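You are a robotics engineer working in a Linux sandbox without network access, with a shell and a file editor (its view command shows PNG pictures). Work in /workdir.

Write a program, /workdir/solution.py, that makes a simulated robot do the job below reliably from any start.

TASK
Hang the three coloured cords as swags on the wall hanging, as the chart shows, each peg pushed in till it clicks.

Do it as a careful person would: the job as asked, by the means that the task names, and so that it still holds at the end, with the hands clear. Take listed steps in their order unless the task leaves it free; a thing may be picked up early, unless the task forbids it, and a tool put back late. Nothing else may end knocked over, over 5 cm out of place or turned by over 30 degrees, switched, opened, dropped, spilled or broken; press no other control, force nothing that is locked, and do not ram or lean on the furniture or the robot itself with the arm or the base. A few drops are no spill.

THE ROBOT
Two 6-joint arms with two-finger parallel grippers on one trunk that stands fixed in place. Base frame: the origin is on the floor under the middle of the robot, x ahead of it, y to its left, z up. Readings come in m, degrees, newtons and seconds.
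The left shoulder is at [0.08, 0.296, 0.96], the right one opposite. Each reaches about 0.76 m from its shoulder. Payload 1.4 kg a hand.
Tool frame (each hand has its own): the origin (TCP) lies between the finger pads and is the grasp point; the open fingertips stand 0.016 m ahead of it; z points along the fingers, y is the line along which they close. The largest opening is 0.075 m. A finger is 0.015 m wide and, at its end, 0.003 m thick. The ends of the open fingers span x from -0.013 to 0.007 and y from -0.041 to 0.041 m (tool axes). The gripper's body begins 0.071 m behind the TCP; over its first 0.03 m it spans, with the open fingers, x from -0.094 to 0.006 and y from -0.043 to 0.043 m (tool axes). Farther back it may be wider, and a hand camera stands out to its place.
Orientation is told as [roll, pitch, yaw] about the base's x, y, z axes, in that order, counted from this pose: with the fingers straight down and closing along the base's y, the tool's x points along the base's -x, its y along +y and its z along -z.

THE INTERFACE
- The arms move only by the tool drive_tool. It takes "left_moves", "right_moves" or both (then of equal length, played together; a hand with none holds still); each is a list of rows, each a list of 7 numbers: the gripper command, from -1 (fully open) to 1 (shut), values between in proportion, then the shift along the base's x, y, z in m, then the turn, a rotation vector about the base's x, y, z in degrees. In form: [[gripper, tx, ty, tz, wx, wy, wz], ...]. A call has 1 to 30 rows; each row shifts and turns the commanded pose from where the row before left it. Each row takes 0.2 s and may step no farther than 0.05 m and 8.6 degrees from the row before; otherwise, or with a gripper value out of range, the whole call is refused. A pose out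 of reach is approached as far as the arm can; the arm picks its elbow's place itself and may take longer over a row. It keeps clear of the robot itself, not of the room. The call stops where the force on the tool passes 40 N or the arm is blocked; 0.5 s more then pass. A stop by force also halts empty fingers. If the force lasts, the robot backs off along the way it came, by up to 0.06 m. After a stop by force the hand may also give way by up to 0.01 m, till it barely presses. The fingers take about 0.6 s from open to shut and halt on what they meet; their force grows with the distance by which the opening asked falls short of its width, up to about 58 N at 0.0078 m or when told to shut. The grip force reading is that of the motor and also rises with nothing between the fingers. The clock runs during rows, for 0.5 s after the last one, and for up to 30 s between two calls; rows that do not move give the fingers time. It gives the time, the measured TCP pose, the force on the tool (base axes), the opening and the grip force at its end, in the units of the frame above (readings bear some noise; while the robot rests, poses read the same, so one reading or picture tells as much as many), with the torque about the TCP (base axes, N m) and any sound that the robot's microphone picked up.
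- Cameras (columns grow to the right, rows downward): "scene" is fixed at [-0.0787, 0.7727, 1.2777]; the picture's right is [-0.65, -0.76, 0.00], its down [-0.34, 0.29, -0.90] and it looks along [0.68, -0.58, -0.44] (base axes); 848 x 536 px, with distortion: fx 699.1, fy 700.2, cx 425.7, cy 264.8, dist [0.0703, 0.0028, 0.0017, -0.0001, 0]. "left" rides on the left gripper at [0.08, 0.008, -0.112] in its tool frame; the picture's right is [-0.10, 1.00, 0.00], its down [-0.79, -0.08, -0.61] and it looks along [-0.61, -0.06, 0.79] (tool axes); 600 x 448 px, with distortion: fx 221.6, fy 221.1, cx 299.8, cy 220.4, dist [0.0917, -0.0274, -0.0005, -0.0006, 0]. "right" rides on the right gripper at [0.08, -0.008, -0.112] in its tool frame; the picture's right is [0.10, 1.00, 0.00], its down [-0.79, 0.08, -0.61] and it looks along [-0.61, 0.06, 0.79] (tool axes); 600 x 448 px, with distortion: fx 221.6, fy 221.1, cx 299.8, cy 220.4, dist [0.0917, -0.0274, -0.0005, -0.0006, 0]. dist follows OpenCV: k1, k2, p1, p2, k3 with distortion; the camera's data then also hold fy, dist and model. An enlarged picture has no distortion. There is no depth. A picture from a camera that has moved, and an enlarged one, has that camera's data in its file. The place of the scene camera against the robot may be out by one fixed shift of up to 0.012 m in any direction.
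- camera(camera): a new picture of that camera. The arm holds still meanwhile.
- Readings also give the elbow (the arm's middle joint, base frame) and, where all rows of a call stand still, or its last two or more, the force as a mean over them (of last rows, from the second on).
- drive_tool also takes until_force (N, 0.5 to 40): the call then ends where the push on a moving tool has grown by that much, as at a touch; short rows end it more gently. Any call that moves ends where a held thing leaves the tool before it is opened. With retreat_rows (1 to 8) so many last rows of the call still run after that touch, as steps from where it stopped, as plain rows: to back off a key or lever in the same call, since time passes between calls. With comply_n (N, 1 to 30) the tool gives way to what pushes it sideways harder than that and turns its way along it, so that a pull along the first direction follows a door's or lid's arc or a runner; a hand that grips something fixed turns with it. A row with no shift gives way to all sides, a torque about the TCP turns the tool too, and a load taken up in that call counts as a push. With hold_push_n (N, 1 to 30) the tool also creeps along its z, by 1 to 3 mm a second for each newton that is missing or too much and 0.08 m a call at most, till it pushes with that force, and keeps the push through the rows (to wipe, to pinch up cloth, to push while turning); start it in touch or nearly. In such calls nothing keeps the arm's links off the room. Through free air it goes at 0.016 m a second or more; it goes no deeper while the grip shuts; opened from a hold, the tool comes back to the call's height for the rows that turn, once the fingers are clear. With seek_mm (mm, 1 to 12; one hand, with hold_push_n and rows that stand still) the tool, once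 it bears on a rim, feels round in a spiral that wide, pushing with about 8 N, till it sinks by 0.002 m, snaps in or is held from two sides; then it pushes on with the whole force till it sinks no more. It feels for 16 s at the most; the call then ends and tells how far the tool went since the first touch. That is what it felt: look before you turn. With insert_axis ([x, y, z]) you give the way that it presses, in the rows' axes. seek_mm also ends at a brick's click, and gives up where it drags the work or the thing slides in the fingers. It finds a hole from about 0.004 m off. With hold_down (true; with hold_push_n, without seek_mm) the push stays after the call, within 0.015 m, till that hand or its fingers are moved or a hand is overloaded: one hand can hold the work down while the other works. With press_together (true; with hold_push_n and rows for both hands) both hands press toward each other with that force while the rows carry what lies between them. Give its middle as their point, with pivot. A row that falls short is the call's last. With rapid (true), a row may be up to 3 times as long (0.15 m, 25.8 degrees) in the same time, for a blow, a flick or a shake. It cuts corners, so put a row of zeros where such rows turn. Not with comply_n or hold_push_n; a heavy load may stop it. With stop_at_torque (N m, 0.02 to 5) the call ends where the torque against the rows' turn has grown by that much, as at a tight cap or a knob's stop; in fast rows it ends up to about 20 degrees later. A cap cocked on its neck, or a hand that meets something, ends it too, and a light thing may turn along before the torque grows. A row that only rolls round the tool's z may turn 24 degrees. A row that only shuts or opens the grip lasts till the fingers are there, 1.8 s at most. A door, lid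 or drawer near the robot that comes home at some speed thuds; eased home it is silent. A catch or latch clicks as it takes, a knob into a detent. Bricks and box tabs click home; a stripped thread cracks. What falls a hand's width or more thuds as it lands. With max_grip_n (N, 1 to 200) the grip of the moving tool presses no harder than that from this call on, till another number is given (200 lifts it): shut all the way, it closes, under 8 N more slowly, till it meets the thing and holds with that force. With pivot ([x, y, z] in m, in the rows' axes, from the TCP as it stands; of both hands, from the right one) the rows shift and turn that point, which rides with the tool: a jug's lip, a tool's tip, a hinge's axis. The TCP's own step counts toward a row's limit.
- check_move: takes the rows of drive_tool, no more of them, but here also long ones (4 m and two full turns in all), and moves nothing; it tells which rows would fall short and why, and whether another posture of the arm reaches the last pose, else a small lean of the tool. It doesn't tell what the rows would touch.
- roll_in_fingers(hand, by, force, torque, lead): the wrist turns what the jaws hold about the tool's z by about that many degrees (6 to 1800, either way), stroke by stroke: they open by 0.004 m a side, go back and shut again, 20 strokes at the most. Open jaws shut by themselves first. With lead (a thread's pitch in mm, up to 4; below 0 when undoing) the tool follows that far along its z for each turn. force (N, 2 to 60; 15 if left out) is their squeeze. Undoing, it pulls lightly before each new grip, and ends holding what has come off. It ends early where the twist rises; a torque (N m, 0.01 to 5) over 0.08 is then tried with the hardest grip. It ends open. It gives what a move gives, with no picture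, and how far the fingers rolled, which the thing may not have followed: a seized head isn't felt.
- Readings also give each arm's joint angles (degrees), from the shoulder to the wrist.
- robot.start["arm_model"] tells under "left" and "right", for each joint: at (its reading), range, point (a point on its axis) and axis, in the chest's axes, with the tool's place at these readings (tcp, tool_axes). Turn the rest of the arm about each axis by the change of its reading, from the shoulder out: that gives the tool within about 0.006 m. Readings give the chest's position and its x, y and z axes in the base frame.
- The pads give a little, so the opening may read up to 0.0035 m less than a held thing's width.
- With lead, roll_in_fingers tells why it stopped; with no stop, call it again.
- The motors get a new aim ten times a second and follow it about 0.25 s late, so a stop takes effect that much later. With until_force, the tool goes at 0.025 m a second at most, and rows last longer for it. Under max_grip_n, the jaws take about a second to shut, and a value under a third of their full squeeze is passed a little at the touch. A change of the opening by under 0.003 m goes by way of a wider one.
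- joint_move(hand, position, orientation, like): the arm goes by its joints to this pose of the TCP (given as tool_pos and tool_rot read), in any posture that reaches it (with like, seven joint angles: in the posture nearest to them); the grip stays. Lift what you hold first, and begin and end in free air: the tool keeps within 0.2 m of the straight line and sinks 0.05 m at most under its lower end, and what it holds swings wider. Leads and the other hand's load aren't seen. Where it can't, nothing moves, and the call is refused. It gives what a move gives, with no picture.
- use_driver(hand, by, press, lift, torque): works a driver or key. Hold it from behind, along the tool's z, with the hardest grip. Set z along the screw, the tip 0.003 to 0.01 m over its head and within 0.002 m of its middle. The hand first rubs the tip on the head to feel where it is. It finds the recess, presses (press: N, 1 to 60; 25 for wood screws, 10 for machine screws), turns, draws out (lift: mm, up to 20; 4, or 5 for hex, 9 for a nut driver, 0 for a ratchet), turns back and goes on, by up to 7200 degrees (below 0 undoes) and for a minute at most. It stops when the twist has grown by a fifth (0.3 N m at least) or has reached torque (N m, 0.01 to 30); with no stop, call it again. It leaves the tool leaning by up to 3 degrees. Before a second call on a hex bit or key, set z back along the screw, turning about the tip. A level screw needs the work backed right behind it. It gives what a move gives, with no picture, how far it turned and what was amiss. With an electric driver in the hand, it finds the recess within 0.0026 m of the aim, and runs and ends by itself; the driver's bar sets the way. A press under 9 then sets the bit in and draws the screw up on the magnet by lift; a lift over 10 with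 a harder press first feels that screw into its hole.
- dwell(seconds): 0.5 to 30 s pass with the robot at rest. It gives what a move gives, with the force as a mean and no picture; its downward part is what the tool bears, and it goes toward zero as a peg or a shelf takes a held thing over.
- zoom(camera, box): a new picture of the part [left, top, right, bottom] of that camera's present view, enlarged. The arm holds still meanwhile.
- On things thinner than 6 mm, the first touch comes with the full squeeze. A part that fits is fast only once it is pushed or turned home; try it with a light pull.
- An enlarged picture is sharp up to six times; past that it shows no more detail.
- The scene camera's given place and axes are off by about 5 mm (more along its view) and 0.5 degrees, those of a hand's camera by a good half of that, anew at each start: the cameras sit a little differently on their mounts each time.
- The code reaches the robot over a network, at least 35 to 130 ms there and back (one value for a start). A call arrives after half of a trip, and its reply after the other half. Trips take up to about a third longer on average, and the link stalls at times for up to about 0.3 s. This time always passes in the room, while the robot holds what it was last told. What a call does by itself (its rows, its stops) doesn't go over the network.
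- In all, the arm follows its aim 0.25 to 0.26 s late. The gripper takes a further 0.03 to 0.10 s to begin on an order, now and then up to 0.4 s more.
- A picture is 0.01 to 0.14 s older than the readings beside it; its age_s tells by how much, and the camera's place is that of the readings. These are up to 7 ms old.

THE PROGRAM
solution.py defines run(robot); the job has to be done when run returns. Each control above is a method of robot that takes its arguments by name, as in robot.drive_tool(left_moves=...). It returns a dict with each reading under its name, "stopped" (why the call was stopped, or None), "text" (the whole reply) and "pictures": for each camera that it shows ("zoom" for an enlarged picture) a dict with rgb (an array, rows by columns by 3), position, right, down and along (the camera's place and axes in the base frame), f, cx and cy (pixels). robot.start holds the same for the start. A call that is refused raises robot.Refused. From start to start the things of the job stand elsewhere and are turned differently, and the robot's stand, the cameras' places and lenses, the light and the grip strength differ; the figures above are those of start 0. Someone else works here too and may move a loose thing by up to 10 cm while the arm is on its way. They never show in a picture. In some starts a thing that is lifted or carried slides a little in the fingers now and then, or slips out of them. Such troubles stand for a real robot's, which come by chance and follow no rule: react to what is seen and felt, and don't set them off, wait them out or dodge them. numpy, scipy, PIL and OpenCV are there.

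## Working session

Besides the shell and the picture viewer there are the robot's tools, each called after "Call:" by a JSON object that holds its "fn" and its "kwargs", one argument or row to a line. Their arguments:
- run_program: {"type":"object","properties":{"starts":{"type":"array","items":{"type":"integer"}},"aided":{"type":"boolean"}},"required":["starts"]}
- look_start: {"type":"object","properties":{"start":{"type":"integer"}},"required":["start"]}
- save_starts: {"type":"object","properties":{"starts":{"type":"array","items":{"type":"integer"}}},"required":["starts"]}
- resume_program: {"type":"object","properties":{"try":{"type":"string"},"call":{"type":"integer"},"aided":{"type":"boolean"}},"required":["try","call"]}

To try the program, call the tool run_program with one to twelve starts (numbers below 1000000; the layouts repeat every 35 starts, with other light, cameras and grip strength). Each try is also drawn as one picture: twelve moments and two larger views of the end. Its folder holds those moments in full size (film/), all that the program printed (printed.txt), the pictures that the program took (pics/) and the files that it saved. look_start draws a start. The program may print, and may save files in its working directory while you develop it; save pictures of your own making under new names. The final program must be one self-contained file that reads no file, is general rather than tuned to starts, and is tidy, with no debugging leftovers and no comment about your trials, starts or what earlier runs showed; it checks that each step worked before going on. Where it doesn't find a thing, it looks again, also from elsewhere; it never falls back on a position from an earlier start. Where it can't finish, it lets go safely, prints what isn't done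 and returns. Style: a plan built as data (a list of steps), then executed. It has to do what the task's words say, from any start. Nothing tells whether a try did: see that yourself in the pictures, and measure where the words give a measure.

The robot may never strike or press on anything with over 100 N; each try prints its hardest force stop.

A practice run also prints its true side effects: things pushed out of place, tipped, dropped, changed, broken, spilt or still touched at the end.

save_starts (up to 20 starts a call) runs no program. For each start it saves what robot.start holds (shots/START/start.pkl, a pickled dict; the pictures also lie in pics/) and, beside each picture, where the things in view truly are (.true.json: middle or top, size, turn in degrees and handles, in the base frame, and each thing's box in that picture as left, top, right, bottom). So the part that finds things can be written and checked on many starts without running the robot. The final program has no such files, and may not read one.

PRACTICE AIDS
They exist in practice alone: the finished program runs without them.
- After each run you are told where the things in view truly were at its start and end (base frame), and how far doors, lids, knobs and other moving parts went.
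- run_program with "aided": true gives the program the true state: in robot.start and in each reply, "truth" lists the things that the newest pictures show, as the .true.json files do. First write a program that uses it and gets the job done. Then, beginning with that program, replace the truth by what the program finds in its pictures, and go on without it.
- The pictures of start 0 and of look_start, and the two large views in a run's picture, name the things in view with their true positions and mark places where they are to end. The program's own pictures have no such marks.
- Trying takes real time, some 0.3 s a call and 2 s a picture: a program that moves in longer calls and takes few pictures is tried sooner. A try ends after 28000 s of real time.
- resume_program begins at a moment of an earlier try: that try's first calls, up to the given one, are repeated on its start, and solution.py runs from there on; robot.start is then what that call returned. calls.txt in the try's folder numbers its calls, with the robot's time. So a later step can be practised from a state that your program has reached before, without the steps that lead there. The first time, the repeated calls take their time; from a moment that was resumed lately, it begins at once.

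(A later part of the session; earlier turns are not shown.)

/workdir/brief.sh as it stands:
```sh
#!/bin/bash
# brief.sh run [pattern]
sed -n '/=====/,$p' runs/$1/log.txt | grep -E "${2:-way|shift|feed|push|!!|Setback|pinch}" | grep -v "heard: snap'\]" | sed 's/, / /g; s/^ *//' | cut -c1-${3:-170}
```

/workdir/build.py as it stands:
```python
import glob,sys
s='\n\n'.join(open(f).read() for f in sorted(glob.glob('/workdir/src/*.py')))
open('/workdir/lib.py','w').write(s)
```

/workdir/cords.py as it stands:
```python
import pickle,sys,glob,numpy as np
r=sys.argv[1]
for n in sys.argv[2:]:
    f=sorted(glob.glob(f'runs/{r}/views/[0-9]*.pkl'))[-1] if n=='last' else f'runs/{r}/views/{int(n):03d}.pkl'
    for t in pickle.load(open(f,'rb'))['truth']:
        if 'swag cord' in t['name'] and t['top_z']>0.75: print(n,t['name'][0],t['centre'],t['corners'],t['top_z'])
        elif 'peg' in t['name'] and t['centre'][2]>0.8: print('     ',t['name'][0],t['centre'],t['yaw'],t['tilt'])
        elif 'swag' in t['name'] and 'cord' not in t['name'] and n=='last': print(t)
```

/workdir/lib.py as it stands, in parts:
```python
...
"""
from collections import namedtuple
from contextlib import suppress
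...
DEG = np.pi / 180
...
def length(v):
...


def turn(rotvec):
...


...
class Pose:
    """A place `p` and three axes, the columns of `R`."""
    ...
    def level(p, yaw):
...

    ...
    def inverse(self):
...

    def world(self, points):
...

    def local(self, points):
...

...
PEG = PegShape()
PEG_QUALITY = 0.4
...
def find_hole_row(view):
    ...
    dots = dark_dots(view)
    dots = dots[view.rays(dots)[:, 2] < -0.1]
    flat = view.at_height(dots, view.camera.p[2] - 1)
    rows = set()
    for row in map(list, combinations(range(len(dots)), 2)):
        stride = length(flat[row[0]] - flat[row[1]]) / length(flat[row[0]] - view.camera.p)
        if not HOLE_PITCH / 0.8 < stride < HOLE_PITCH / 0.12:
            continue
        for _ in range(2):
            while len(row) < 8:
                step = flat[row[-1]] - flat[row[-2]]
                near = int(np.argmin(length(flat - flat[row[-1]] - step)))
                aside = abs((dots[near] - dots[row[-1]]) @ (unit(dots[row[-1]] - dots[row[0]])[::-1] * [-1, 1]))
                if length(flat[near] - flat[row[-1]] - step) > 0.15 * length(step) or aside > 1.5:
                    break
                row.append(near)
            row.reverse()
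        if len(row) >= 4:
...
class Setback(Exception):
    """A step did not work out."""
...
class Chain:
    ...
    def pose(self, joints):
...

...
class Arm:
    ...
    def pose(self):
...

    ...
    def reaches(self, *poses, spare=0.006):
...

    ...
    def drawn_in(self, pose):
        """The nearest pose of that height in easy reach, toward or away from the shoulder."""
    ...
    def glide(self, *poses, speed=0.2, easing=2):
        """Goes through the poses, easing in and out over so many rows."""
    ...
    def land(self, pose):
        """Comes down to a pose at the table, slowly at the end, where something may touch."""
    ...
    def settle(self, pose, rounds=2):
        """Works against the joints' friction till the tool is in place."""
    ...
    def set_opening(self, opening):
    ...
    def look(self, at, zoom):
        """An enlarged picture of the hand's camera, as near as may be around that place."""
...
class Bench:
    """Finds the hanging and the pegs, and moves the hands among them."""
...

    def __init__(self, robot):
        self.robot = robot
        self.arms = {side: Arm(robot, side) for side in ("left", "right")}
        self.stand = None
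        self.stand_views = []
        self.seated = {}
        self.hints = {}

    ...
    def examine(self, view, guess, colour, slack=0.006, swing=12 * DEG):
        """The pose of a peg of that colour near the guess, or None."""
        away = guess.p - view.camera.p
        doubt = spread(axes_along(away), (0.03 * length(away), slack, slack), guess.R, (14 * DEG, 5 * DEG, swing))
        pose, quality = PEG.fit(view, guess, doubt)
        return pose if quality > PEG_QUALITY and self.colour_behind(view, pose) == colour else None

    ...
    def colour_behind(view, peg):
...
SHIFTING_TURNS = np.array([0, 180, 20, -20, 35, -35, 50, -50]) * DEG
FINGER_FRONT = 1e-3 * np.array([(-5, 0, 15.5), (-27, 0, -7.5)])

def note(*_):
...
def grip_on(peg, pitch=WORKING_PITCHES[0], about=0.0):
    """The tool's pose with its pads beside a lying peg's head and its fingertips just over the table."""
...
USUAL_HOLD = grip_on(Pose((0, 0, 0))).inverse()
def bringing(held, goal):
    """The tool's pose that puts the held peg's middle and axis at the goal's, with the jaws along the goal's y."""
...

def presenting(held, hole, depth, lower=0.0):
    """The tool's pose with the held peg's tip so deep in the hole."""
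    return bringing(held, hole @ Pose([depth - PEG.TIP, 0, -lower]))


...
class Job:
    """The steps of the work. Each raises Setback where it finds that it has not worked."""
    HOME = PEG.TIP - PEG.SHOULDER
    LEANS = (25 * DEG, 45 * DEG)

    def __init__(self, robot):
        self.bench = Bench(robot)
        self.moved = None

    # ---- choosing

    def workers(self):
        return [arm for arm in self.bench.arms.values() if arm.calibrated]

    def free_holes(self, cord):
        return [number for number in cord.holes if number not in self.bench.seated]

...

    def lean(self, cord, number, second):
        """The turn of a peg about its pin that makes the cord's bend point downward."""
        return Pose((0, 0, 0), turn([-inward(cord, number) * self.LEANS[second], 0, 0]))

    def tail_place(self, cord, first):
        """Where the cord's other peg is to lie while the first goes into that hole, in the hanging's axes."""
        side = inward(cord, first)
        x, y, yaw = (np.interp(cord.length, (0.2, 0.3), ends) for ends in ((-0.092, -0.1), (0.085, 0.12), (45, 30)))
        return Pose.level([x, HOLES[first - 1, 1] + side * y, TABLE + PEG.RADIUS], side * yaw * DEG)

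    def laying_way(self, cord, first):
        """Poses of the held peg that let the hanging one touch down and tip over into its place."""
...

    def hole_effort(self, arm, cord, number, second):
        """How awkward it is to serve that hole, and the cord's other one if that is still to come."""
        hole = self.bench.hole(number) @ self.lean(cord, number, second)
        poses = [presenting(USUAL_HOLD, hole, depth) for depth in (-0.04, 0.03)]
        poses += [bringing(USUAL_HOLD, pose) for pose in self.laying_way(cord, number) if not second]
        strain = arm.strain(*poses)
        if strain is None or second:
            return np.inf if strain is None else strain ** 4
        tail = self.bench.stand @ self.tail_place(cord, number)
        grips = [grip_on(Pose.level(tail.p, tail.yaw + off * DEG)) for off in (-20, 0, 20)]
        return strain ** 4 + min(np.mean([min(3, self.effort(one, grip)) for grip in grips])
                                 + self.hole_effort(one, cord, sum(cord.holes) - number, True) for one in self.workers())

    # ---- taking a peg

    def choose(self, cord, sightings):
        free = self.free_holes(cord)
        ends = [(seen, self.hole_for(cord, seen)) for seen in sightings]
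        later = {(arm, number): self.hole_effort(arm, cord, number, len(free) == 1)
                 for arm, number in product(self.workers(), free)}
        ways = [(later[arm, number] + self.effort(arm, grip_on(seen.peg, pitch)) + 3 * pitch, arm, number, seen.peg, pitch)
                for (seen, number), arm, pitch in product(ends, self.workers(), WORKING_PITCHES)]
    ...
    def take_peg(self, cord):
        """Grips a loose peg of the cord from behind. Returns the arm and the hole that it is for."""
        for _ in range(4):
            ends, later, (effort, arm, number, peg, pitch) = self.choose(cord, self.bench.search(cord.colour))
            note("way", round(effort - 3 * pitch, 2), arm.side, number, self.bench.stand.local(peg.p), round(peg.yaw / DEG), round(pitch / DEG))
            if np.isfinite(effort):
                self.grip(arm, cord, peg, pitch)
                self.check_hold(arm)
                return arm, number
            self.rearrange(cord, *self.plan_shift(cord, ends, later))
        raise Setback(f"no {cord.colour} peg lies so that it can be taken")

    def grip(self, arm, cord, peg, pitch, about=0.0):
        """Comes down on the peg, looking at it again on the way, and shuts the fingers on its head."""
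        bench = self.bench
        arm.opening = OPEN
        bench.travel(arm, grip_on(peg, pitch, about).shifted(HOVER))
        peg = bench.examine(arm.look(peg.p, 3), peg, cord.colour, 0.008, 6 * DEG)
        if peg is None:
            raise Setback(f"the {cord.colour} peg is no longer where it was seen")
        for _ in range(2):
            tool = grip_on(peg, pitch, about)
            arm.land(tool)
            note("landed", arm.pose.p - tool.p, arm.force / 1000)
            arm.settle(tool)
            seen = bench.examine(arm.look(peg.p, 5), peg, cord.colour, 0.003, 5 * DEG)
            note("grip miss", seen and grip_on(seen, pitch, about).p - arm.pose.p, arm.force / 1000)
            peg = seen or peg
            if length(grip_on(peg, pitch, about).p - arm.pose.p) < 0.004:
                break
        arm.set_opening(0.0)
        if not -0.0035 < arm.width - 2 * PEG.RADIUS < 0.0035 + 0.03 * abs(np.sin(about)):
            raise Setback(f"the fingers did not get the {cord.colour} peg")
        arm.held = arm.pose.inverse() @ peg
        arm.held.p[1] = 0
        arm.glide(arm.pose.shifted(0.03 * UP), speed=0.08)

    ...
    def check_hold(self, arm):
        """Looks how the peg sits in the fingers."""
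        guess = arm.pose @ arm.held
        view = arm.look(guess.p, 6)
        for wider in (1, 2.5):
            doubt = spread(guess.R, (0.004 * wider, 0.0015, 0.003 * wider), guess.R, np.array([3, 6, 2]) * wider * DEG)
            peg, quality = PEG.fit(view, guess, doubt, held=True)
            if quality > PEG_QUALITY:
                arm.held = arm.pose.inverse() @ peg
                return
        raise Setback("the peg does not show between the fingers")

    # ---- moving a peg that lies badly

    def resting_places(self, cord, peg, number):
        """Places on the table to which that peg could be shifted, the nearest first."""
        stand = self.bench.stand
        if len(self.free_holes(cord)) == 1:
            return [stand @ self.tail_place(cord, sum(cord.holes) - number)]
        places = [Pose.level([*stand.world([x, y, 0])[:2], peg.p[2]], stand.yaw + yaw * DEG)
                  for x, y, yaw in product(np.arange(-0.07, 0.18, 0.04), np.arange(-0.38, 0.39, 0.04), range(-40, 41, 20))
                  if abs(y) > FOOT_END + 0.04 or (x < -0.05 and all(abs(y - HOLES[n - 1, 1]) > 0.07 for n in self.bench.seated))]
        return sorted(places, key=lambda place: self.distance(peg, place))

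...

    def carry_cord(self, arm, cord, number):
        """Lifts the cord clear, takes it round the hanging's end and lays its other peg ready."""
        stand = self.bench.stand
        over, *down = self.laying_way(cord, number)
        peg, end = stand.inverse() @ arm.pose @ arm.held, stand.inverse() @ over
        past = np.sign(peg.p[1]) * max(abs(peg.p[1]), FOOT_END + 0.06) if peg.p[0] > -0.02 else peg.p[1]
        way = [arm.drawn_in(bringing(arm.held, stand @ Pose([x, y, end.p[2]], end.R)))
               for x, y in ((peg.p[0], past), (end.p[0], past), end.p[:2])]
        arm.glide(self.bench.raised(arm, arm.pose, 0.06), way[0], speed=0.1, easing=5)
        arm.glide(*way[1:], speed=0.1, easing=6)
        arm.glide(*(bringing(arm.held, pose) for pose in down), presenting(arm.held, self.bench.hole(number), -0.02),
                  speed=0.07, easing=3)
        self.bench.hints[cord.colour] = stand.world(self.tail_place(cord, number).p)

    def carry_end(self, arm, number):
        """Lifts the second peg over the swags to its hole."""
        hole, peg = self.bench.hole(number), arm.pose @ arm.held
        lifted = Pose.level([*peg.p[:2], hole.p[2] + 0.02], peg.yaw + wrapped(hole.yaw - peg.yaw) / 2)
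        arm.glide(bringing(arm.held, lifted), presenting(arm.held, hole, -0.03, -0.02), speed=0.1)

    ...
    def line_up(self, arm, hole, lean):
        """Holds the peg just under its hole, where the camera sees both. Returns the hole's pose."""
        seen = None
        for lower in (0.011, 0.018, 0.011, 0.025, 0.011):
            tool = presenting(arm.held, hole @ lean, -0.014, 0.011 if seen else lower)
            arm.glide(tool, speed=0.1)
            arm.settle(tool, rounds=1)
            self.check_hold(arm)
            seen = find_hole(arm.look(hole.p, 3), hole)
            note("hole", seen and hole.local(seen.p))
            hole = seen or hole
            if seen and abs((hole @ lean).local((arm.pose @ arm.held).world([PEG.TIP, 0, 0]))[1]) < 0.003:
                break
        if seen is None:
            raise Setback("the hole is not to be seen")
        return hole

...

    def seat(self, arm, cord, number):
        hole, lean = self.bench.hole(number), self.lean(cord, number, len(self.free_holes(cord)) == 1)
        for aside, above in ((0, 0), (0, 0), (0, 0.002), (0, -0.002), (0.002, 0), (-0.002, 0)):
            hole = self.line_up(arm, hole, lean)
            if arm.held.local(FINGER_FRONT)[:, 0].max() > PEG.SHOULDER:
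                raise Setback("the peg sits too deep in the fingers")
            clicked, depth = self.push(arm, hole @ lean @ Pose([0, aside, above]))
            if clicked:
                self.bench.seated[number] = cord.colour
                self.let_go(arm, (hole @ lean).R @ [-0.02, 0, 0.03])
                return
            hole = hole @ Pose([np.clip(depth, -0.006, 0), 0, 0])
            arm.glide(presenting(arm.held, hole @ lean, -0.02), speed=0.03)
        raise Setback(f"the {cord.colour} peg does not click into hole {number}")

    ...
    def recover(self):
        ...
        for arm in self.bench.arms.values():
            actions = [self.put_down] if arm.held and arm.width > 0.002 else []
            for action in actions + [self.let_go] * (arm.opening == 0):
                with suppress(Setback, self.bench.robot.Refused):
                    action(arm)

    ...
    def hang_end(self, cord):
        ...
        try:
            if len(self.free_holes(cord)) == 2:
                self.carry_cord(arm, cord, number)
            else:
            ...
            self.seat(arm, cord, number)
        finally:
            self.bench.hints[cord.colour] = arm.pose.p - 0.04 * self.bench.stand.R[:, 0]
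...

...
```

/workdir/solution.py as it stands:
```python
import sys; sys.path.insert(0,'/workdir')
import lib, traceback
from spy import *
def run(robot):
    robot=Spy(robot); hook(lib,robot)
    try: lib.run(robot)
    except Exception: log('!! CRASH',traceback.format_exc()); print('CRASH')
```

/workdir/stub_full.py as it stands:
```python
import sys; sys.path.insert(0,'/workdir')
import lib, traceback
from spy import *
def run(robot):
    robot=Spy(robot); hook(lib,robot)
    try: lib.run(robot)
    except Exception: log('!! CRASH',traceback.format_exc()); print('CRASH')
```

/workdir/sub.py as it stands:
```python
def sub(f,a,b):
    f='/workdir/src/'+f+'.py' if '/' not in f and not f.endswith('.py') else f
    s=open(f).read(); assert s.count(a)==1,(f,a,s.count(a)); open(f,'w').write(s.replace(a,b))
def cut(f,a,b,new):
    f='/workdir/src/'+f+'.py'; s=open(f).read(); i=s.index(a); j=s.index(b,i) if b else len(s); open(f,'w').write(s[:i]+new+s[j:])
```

```bash
cd /workdir && for r in 013_start20 013_start5 013_start9 014_start27 014_start28 014_start34; do echo $r; ./brief.sh $r 'way' | awk 'NR>0' | grep -E '\[-(8|9|10|11)[0-9]\.[0-9] -?[0-9]{1,2}\.' | cut -d' ' -f4- | tr '\n' '|'; echo; python3 cords.py $r last | grep -v '^ ' | cut -c1-120; done; python3 mont.py v/m.png 3 0.8 runs/013_start20/film/11* runs/014_start28/film/11* runs/014_start34/film/11*
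```

```text
013_start20
0.03 left 7 [-92.6 12.5 -90.7] -20 40|
last o [0.445, 0.248, 0.81] [[0.484, 0.314, 0.825], [0.437, 0.295, 0.808], [0.438, 0.201, 0.806], [0.484, 0.182, 0.825]]
last g [0.445, 0.072, 0.811] [[0.484, 0.138, 0.825], [0.437, 0.119, 0.808], [0.437, 0.025, 0.808], [0.484, 0.006, 0.825]
last y [0.435, 0.16, 0.811] [[0.484, 0.27, 0.825], [0.436, 0.247, 0.811], [0.442, 0.068, 0.813], [0.484, 0.05, 0.825]] 0
013_start5

last o [0.393, 0.148, 0.814] [[0.432, 0.214, 0.825], [0.384, 0.195, 0.811], [0.386, 0.101, 0.811], [0.434, 0.082, 0.825]
last g [0.269, -0.439, 0.985] [[0.271, -0.419, 0.944], [0.252, -0.447, 1.034], [0.264, -0.47, 1.052], [0.286, -0.431, 0.
{'name': 'swag chart', 'centre': [0.742, 0.096, 0.822], 'size': [0.32, 0.158, 0.205], 'yaw': -82.0, 'tilt': 0, 'foot_top
013_start9

last o [0.395, 0.049, 0.81] [[0.434, 0.114, 0.825], [0.387, 0.096, 0.808], [0.388, 0.002, 0.805], [0.434, -0.018, 0.824]
last g [0.395, -0.13, 0.809] [[0.432, -0.062, 0.825], [0.389, -0.084, 0.803], [0.386, -0.178, 0.807], [0.434, -0.194, 0.
last y [0.386, -0.041, 0.808] [[0.434, 0.069, 0.825], [0.387, 0.046, 0.81], [0.387, -0.127, 0.808], [0.434, -0.15, 0.824
014_start27
0.16 left 4 [-85.0 60.5 -93.2] -62 40|0.18 right 5 [-80.2 -62.6 -98.6] 55 40|0.03 left 7 [-105.9 -21.2 -92.0] -27 40|
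last o [0.445, 0.249, 0.812] [[0.484, 0.314, 0.825], [0.436, 0.296, 0.81], [0.437, 0.202, 0.808], [0.484, 0.182, 0.825]]
last g [0.445, 0.071, 0.811] [[0.484, 0.138, 0.825], [0.438, 0.117, 0.807], [0.436, 0.023, 0.81], [0.484, 0.006, 0.825]]
last y [0.435, 0.161, 0.811] [[0.484, 0.27, 0.825], [0.441, 0.254, 0.813], [0.442, 0.068, 0.812], [0.484, 0.05, 0.825]] 
014_start28
0.11 left 4 [-88.6 65.2 -90.3] -60 40|0.04 right 5 [-103.6 -62.7 -94.6] 71 40|0.07 right 2 [-103.6 3.0 -94.1] 26 40|
last o [0.395, 0.049, 0.812] [[0.434, 0.114, 0.825], [0.386, 0.097, 0.81], [0.387, 0.002, 0.808], [0.434, -0.018, 0.825]
last g [0.395, -0.129, 0.812] [[0.434, -0.062, 0.825], [0.387, -0.082, 0.808], [0.386, -0.177, 0.809], [0.434, -0.194, 0
last y [0.385, -0.041, 0.811] [[0.434, 0.069, 0.825], [0.392, 0.051, 0.814], [0.391, -0.135, 0.813], [0.434, -0.15, 0.82
{'name': 'swag chart', 'centre': [0.763, 0.026, 0.822], 'size': [0.32, 0.158, 0.205], 'yaw': -96.0, 'tilt': 0, 'foot_top
014_start34
0.03 left 4 [-92.1 63.7 -91.8] -58 40|0.06 right 5 [-99.0 -75.5 -95.8] 59 40|0.09 right 2 [-111.6 -9.8 -95.7] 27 40|
last o [0.395, 0.149, 0.812] [[0.434, 0.214, 0.825], [0.386, 0.197, 0.81], [0.387, 0.102, 0.808], [0.434, 0.082, 0.825]]
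last y [0.385, 0.059, 0.812] [[0.434, 0.17, 0.825], [0.392, 0.151, 0.813], [0.391, -0.035, 0.813], [0.434, -0.05, 0.825]
{'name': 'swag chart', 'centre': [0.792, 0.089, 0.822], 'size': [0.32, 0.158, 0.205], 'yaw': -69.0, 'tilt': 0, 'foot_top
```

View /workdir/v/m.png

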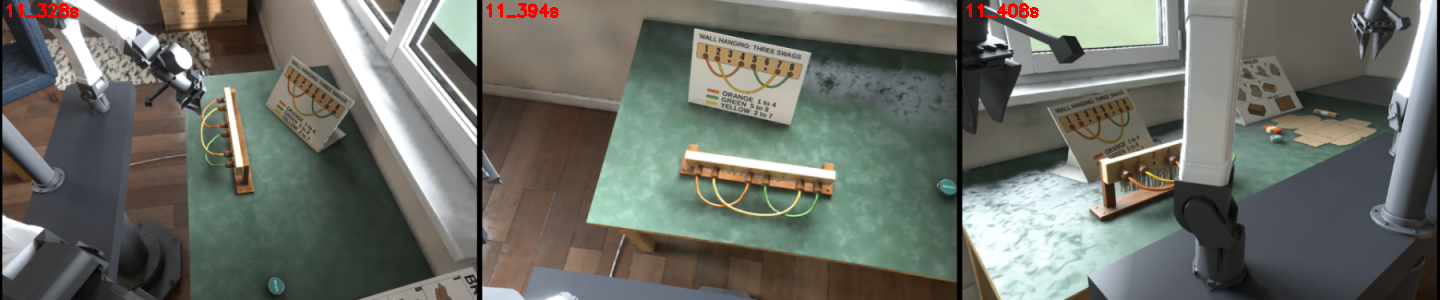

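```bash
cd /workdir && python3 - <<'E'
from sub import *
sub('a_head','from collections import namedtuple','from collections import Counter, namedtuple')
sub('i_job','''    LEANS = (25 * DEG, 45 * DEG)

    def __init__(self, robot):
        self.bench = Bench(robot)
        self.moved = None
''','''
    def __init__(self, robot):
        self.bench = Bench(robot)
        self.moved = None
        self.tried = Counter()
''')
sub('i_job','''FINGER_FRONT = 1e-3''','''LEANS = [Pose((0, 0, 0), turn([roll * DEG, 0, 0])) for roll in (0, 20, -20, 40, -40)]
FINGER_FRONT = 1e-3''')
sub('i_job','''def presenting(held, hole, depth, lower=0.0):
    """The tool's pose with the held peg's tip so deep in the hole."""
    return bringing(held, hole @ Pose([depth - PEG.TIP, 0, -lower]))
''','''def presenting(held, hole, depth, aside=0.0, above=0.0):
    """The tool's pose with the held peg's tip so deep in the hole."""
    return bringing(held, hole @ Pose([depth - PEG.TIP, aside, above]))
''')
cut('i_job','    def lean(self, cord','    def tail_place','''    def best_lean(self, arm, held, number):
        """How awkward it is to serve that hole with that hold, and the easiest turn of the hand about the pin."""
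        ways = [(np.inf, None)]
        for rank, lean in enumerate(LEANS):
            poses = [presenting(held, self.bench.hole(number) @ lean, *at) for at in ((-0.03, 0, 0.02), (-0.014, 0, -0.02), (0.03,))]
            strain = arm.strain(*poses)
            if strain is not None:
                ways.append((strain ** 4 + 0.1 * rank + 0.5 * (not arm.reaches(*poses, spare=0.015)), lean))
        return min(ways, key=lambda way: way[0])

''')
cut('i_job','    def hole_effort(','    # ---- taking a peg','''    def hole_effort(self, arm, cord, number, second):
        """How awkward it is to serve that hole, and the cord's other one if that is still to come."""
        effort = self.best_lean(arm, USUAL_HOLD, number)[0] + 0.4 * self.tried[arm, number]
        if second or np.isinf(effort):
            return effort
        if not arm.reaches(*(bringing(USUAL_HOLD, pose) for pose in self.laying_way(cord, number))):
            return np.inf
        tail = self.bench.stand @ self.tail_place(cord, number)
        grips = [grip_on(Pose.level(tail.p, tail.yaw + off * DEG)) for off in (-20, 0, 20)]
        return effort + min(np.mean([min(3, self.effort(one, grip)) for grip in grips])
                            + self.hole_effort(one, cord, sum(cord.holes) - number, True) for one in self.workers())

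''')
sub('i_job','''            if np.isfinite(effort):
                self.grip(arm, cord, peg, pitch)
''','''            if np.isfinite(effort):
                self.tried[arm, number] += 1
                self.grip(arm, cord, peg, pitch)
''')
cut('i_job','''        for _ in range(2):
            tool = grip_on(peg, pitch, about)''','''        arm.set_opening(0.0)
        if not -0.0035''','''        for _ in range(3):
            tool = grip_on(peg, pitch, about)
            arm.land(tool)
            note("landed", arm.pose.p - tool.p, arm.force / 1000)
            arm.settle(tool)
            view = arm.look(peg.p, 5)
            peg = bench.examine(view, peg, None, 0.003, 5 * DEG) or bench.examine(view, peg, cord.colour, 0.008, 15 * DEG)
            if peg is None:
                raise Setback(f"the {cord.colour} peg does not lie between the fingers")
            miss = grip_on(peg, pitch, about).p - arm.pose.p
            note("grip miss", miss, arm.force / 1000)
            if length(miss * [1, 1, 0.7]) < 0.004:
                break
''')
sub('i_job','''            if quality > PEG_QUALITY:
                arm.held = arm.pose.inverse() @ peg
                return
        raise Setback("the peg does not show between the fingers")
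''','''            if quality > PEG_QUALITY:
                break
        else:
            raise Setback("the peg does not show between the fingers")
        arm.held = arm.pose.inverse() @ peg
        if arm.held.local(FINGER_FRONT)[:, 0].max() > PEG.SHOULDER:
            raise Setback("the peg sits too deep in the fingers")
''')
sub('i_job','''    def carry_cord(self, arm, cord, number):''','''    def carry_cord(self, arm, cord, number, lean):''')
sub('i_job','''presenting(arm.held, self.bench.hole(number), -0.02),
                  speed=0.07, easing=3)
        self.bench.hints[cord.colour] = stand.world(self.tail_place(cord, number).p)
''','''presenting(arm.held, self.bench.hole(number) @ lean, -0.02),
                  speed=0.07, easing=3)
''')
sub('i_job','''    def carry_end(self, arm, number):''','''    def carry_end(self, arm, number, lean):''')
sub('i_job','''        arm.glide(bringing(arm.held, lifted), presenting(arm.held, hole, -0.03, -0.02), speed=0.1)''',
'''        arm.glide(arm.drawn_in(bringing(arm.held, lifted)), presenting(arm.held, hole @ lean, -0.03, 0, 0.02), speed=0.1)''')
cut('i_job','''        seen = None
        for lower in''','''            arm.glide(tool, speed=0.1)
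            arm.settle(tool, rounds=1)''','''        seen = None
        for aside, above in ((0, -0.015), (0, -0.024), (0.009, -0.02), (-0.009, -0.02), (0, -0.015)):
            tool = presenting(arm.held, hole @ lean, -0.014, *((0, -0.012) if seen else (aside, above)))
''')
cut('i_job','    def seat(self','''            clicked, depth =''','''    def seat(self, arm, cord, number, lean):
        hole = self.bench.hole(number)
        for aside, above in ((0, 0), (0, 0), (0, 0.002), (0, -0.002), (0.002, 0), (-0.002, 0)):
            hole = self.line_up(arm, hole, lean)
''')
cut('i_job','''        try:
            if len(self.free_holes(cord)) == 2:''','''        finally:''','''        lean = self.best_lean(arm, arm.held, number)[1]
        if lean is None:
            raise Setback("the peg sits askew in the fingers")
        try:
            if len(self.free_holes(cord)) == 2:
                self.carry_cord(arm, cord, number, lean)
            else:
                self.carry_end(arm, number, lean)
            self.seat(arm, cord, number, lean)
''')
sub('i_job','''            return [stand @ self.tail_place(cord, sum(cord.holes) - number)]
''','''            tail = self.tail_place(cord, sum(cord.holes) - number)
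            return [stand @ Pose.level(tail.p - [back, 0, 0], share * tail.yaw)
                    for share, back in product((0.5, 0, 1, -0.5, -1), (0, 0.02))]
''')
sub('h_bench','''"""The pose of a peg of that colour near the guess, or None."""''','''"""The pose of a peg near the guess, or None. Its cord has to be of the colour, if one is given."""''')
sub('h_bench','''and self.colour_behind(view, pose) == colour else None''','''and colour in (None, self.colour_behind(view, pose)) else None''')
E
python3 build.py; time python3 t7.py
```

```text
0 0.51 0.21 | l1 0.1 p40 | SHIFT r8 (21, -35, -19)->(13, -38, -20) spot0 p47 a0 5s | ?
1 0.47 0.11 | l1 0.0 p40 | r8 0.0 p40 | l2 0.1 p40
2 0.47 0.26 | l4 0.1 p40 | r8 0.3 p40 | l2 0.1 p40
3 0.47 0.06 | l1 0.0 p40 | r8 0.0 p40 | r7 0.2 p40
4 0.47 0.11 | l1 0.0 p40 | r8 0.0 p40 | r7 0.3 p40
5 0.47 0.06 | l1 0.0 p40 | SHIFT r8 (11, -24, -38)->(13, -26, 0) spot0 p20 a1 2s | r7 0.2 p40
6 0.47 0.06 | l1 0.0 p40 | r8 0.0 p40 | r7 0.2 p40
7 0.47 -0.04 | l1 0.0 p40 | r8 0.0 p40 | r7 0.1 p40
8 0.47 0.16 | l1 0.0 p40 | r5 0.2 p40 | l7 0.2 p40
9 ?
10 ?
11 0.51 0.11 | l1 0.0 p40 | r8 0.0 p44 | l2 0.1 p40
12 0.47 0.16 | l1 0.0 p40 | r8 0.2 p40 | l2 0.1 p40
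13 0.47 0.11 | l1 0.0 p40 | r8 0.0 p40 | l2 0.1 p40
14 0.47 0.21 | l4 0.1 p40 | r5 0.2 p40 | l7 0.3 p40
15 0.47 -0.04 | l1 0.0 p40 | ? | r7 0.1 p40
16 0.47 0.21 | l1 0.1 p40 | r8 0.2 p40 | l2 0.1 p40
17 0.47 -0.04 | l1 0.0 p40 | r8 0.0 p40 | r7 0.1 p40
18 0.47 0.16 | l1 0.0 p40 | r8 0.2 p40 | l2 0.3 p40
19 0.47 0.21 | l1 0.1 p40 | r8 0.2 p40 | l2 0.1 p40
20 0.51 0.16 | l1 0.0 p40 | r5 0.1 p40 | l2 0.1 p47
21 0.47 0.06 | l1 0.0 p40 | ? | r7 0.2 p40
22 0.47 0.16 | l1 0.1 p40 | r8 0.2 p40 | l2 0.1 p40
23 0.47 -0.04 | l1 0.0 p40 | r8 0.0 p40 | ?
24 0.51 0.16 | l1 0.0 p40 | ? | l2 0.4 p40
25 0.47 -0.04 | l1 0.0 p40 | r8 0.0 p40 | r7 0.1 p40
26 0.47 0.16 | l1 0.0 p40 | r5 0.1 p40 | l7 0.2 p40
27 0.51 0.16 | l1 0.0 p40 | SHIFT r8 (22, -21, 8)->(13, -26, 20) spot49 p47 a0 3s | l2 0.1 p44
28 ?
29 0.47 0.11 | l1 0.0 p40 | r8 0.0 p40 | r7 0.3 p40
30 ?
31 0.51 0.21 | l1 0.1 p40 | ? | l2 0.3 p40
32 0.47 0.06 | l1 0.0 p40 | r8 0.0 p40 | r7 0.2 p40
33 0.47 -0.04 | l1 0.0 p40 | r5 0.3 p44 | r7 0.1 p40
34 0.47 0.06 | l1 0.0 p40 | ? | l2 0.2 p40
real	0m54.264s
user	0m52.600s
sys	0m0.160s
```

```bash
cd /workdir && python3 - <<'E'
from sub import *
cut('i_job','''            actions = [self.put_down] if''','''                with suppress''','''            is_low = self.bench.stand and arm.pose.p[2] < self.bench.stand.p[2] - 0.06
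            actions = [self.put_down] if arm.held and arm.width > 0.002 else []
            for action in actions + ([self.let_go] if arm.opening == 0 or is_low else []):
''')
E
python3 build.py; cp stub_full.py solution.py
```

```text
(no output)
```

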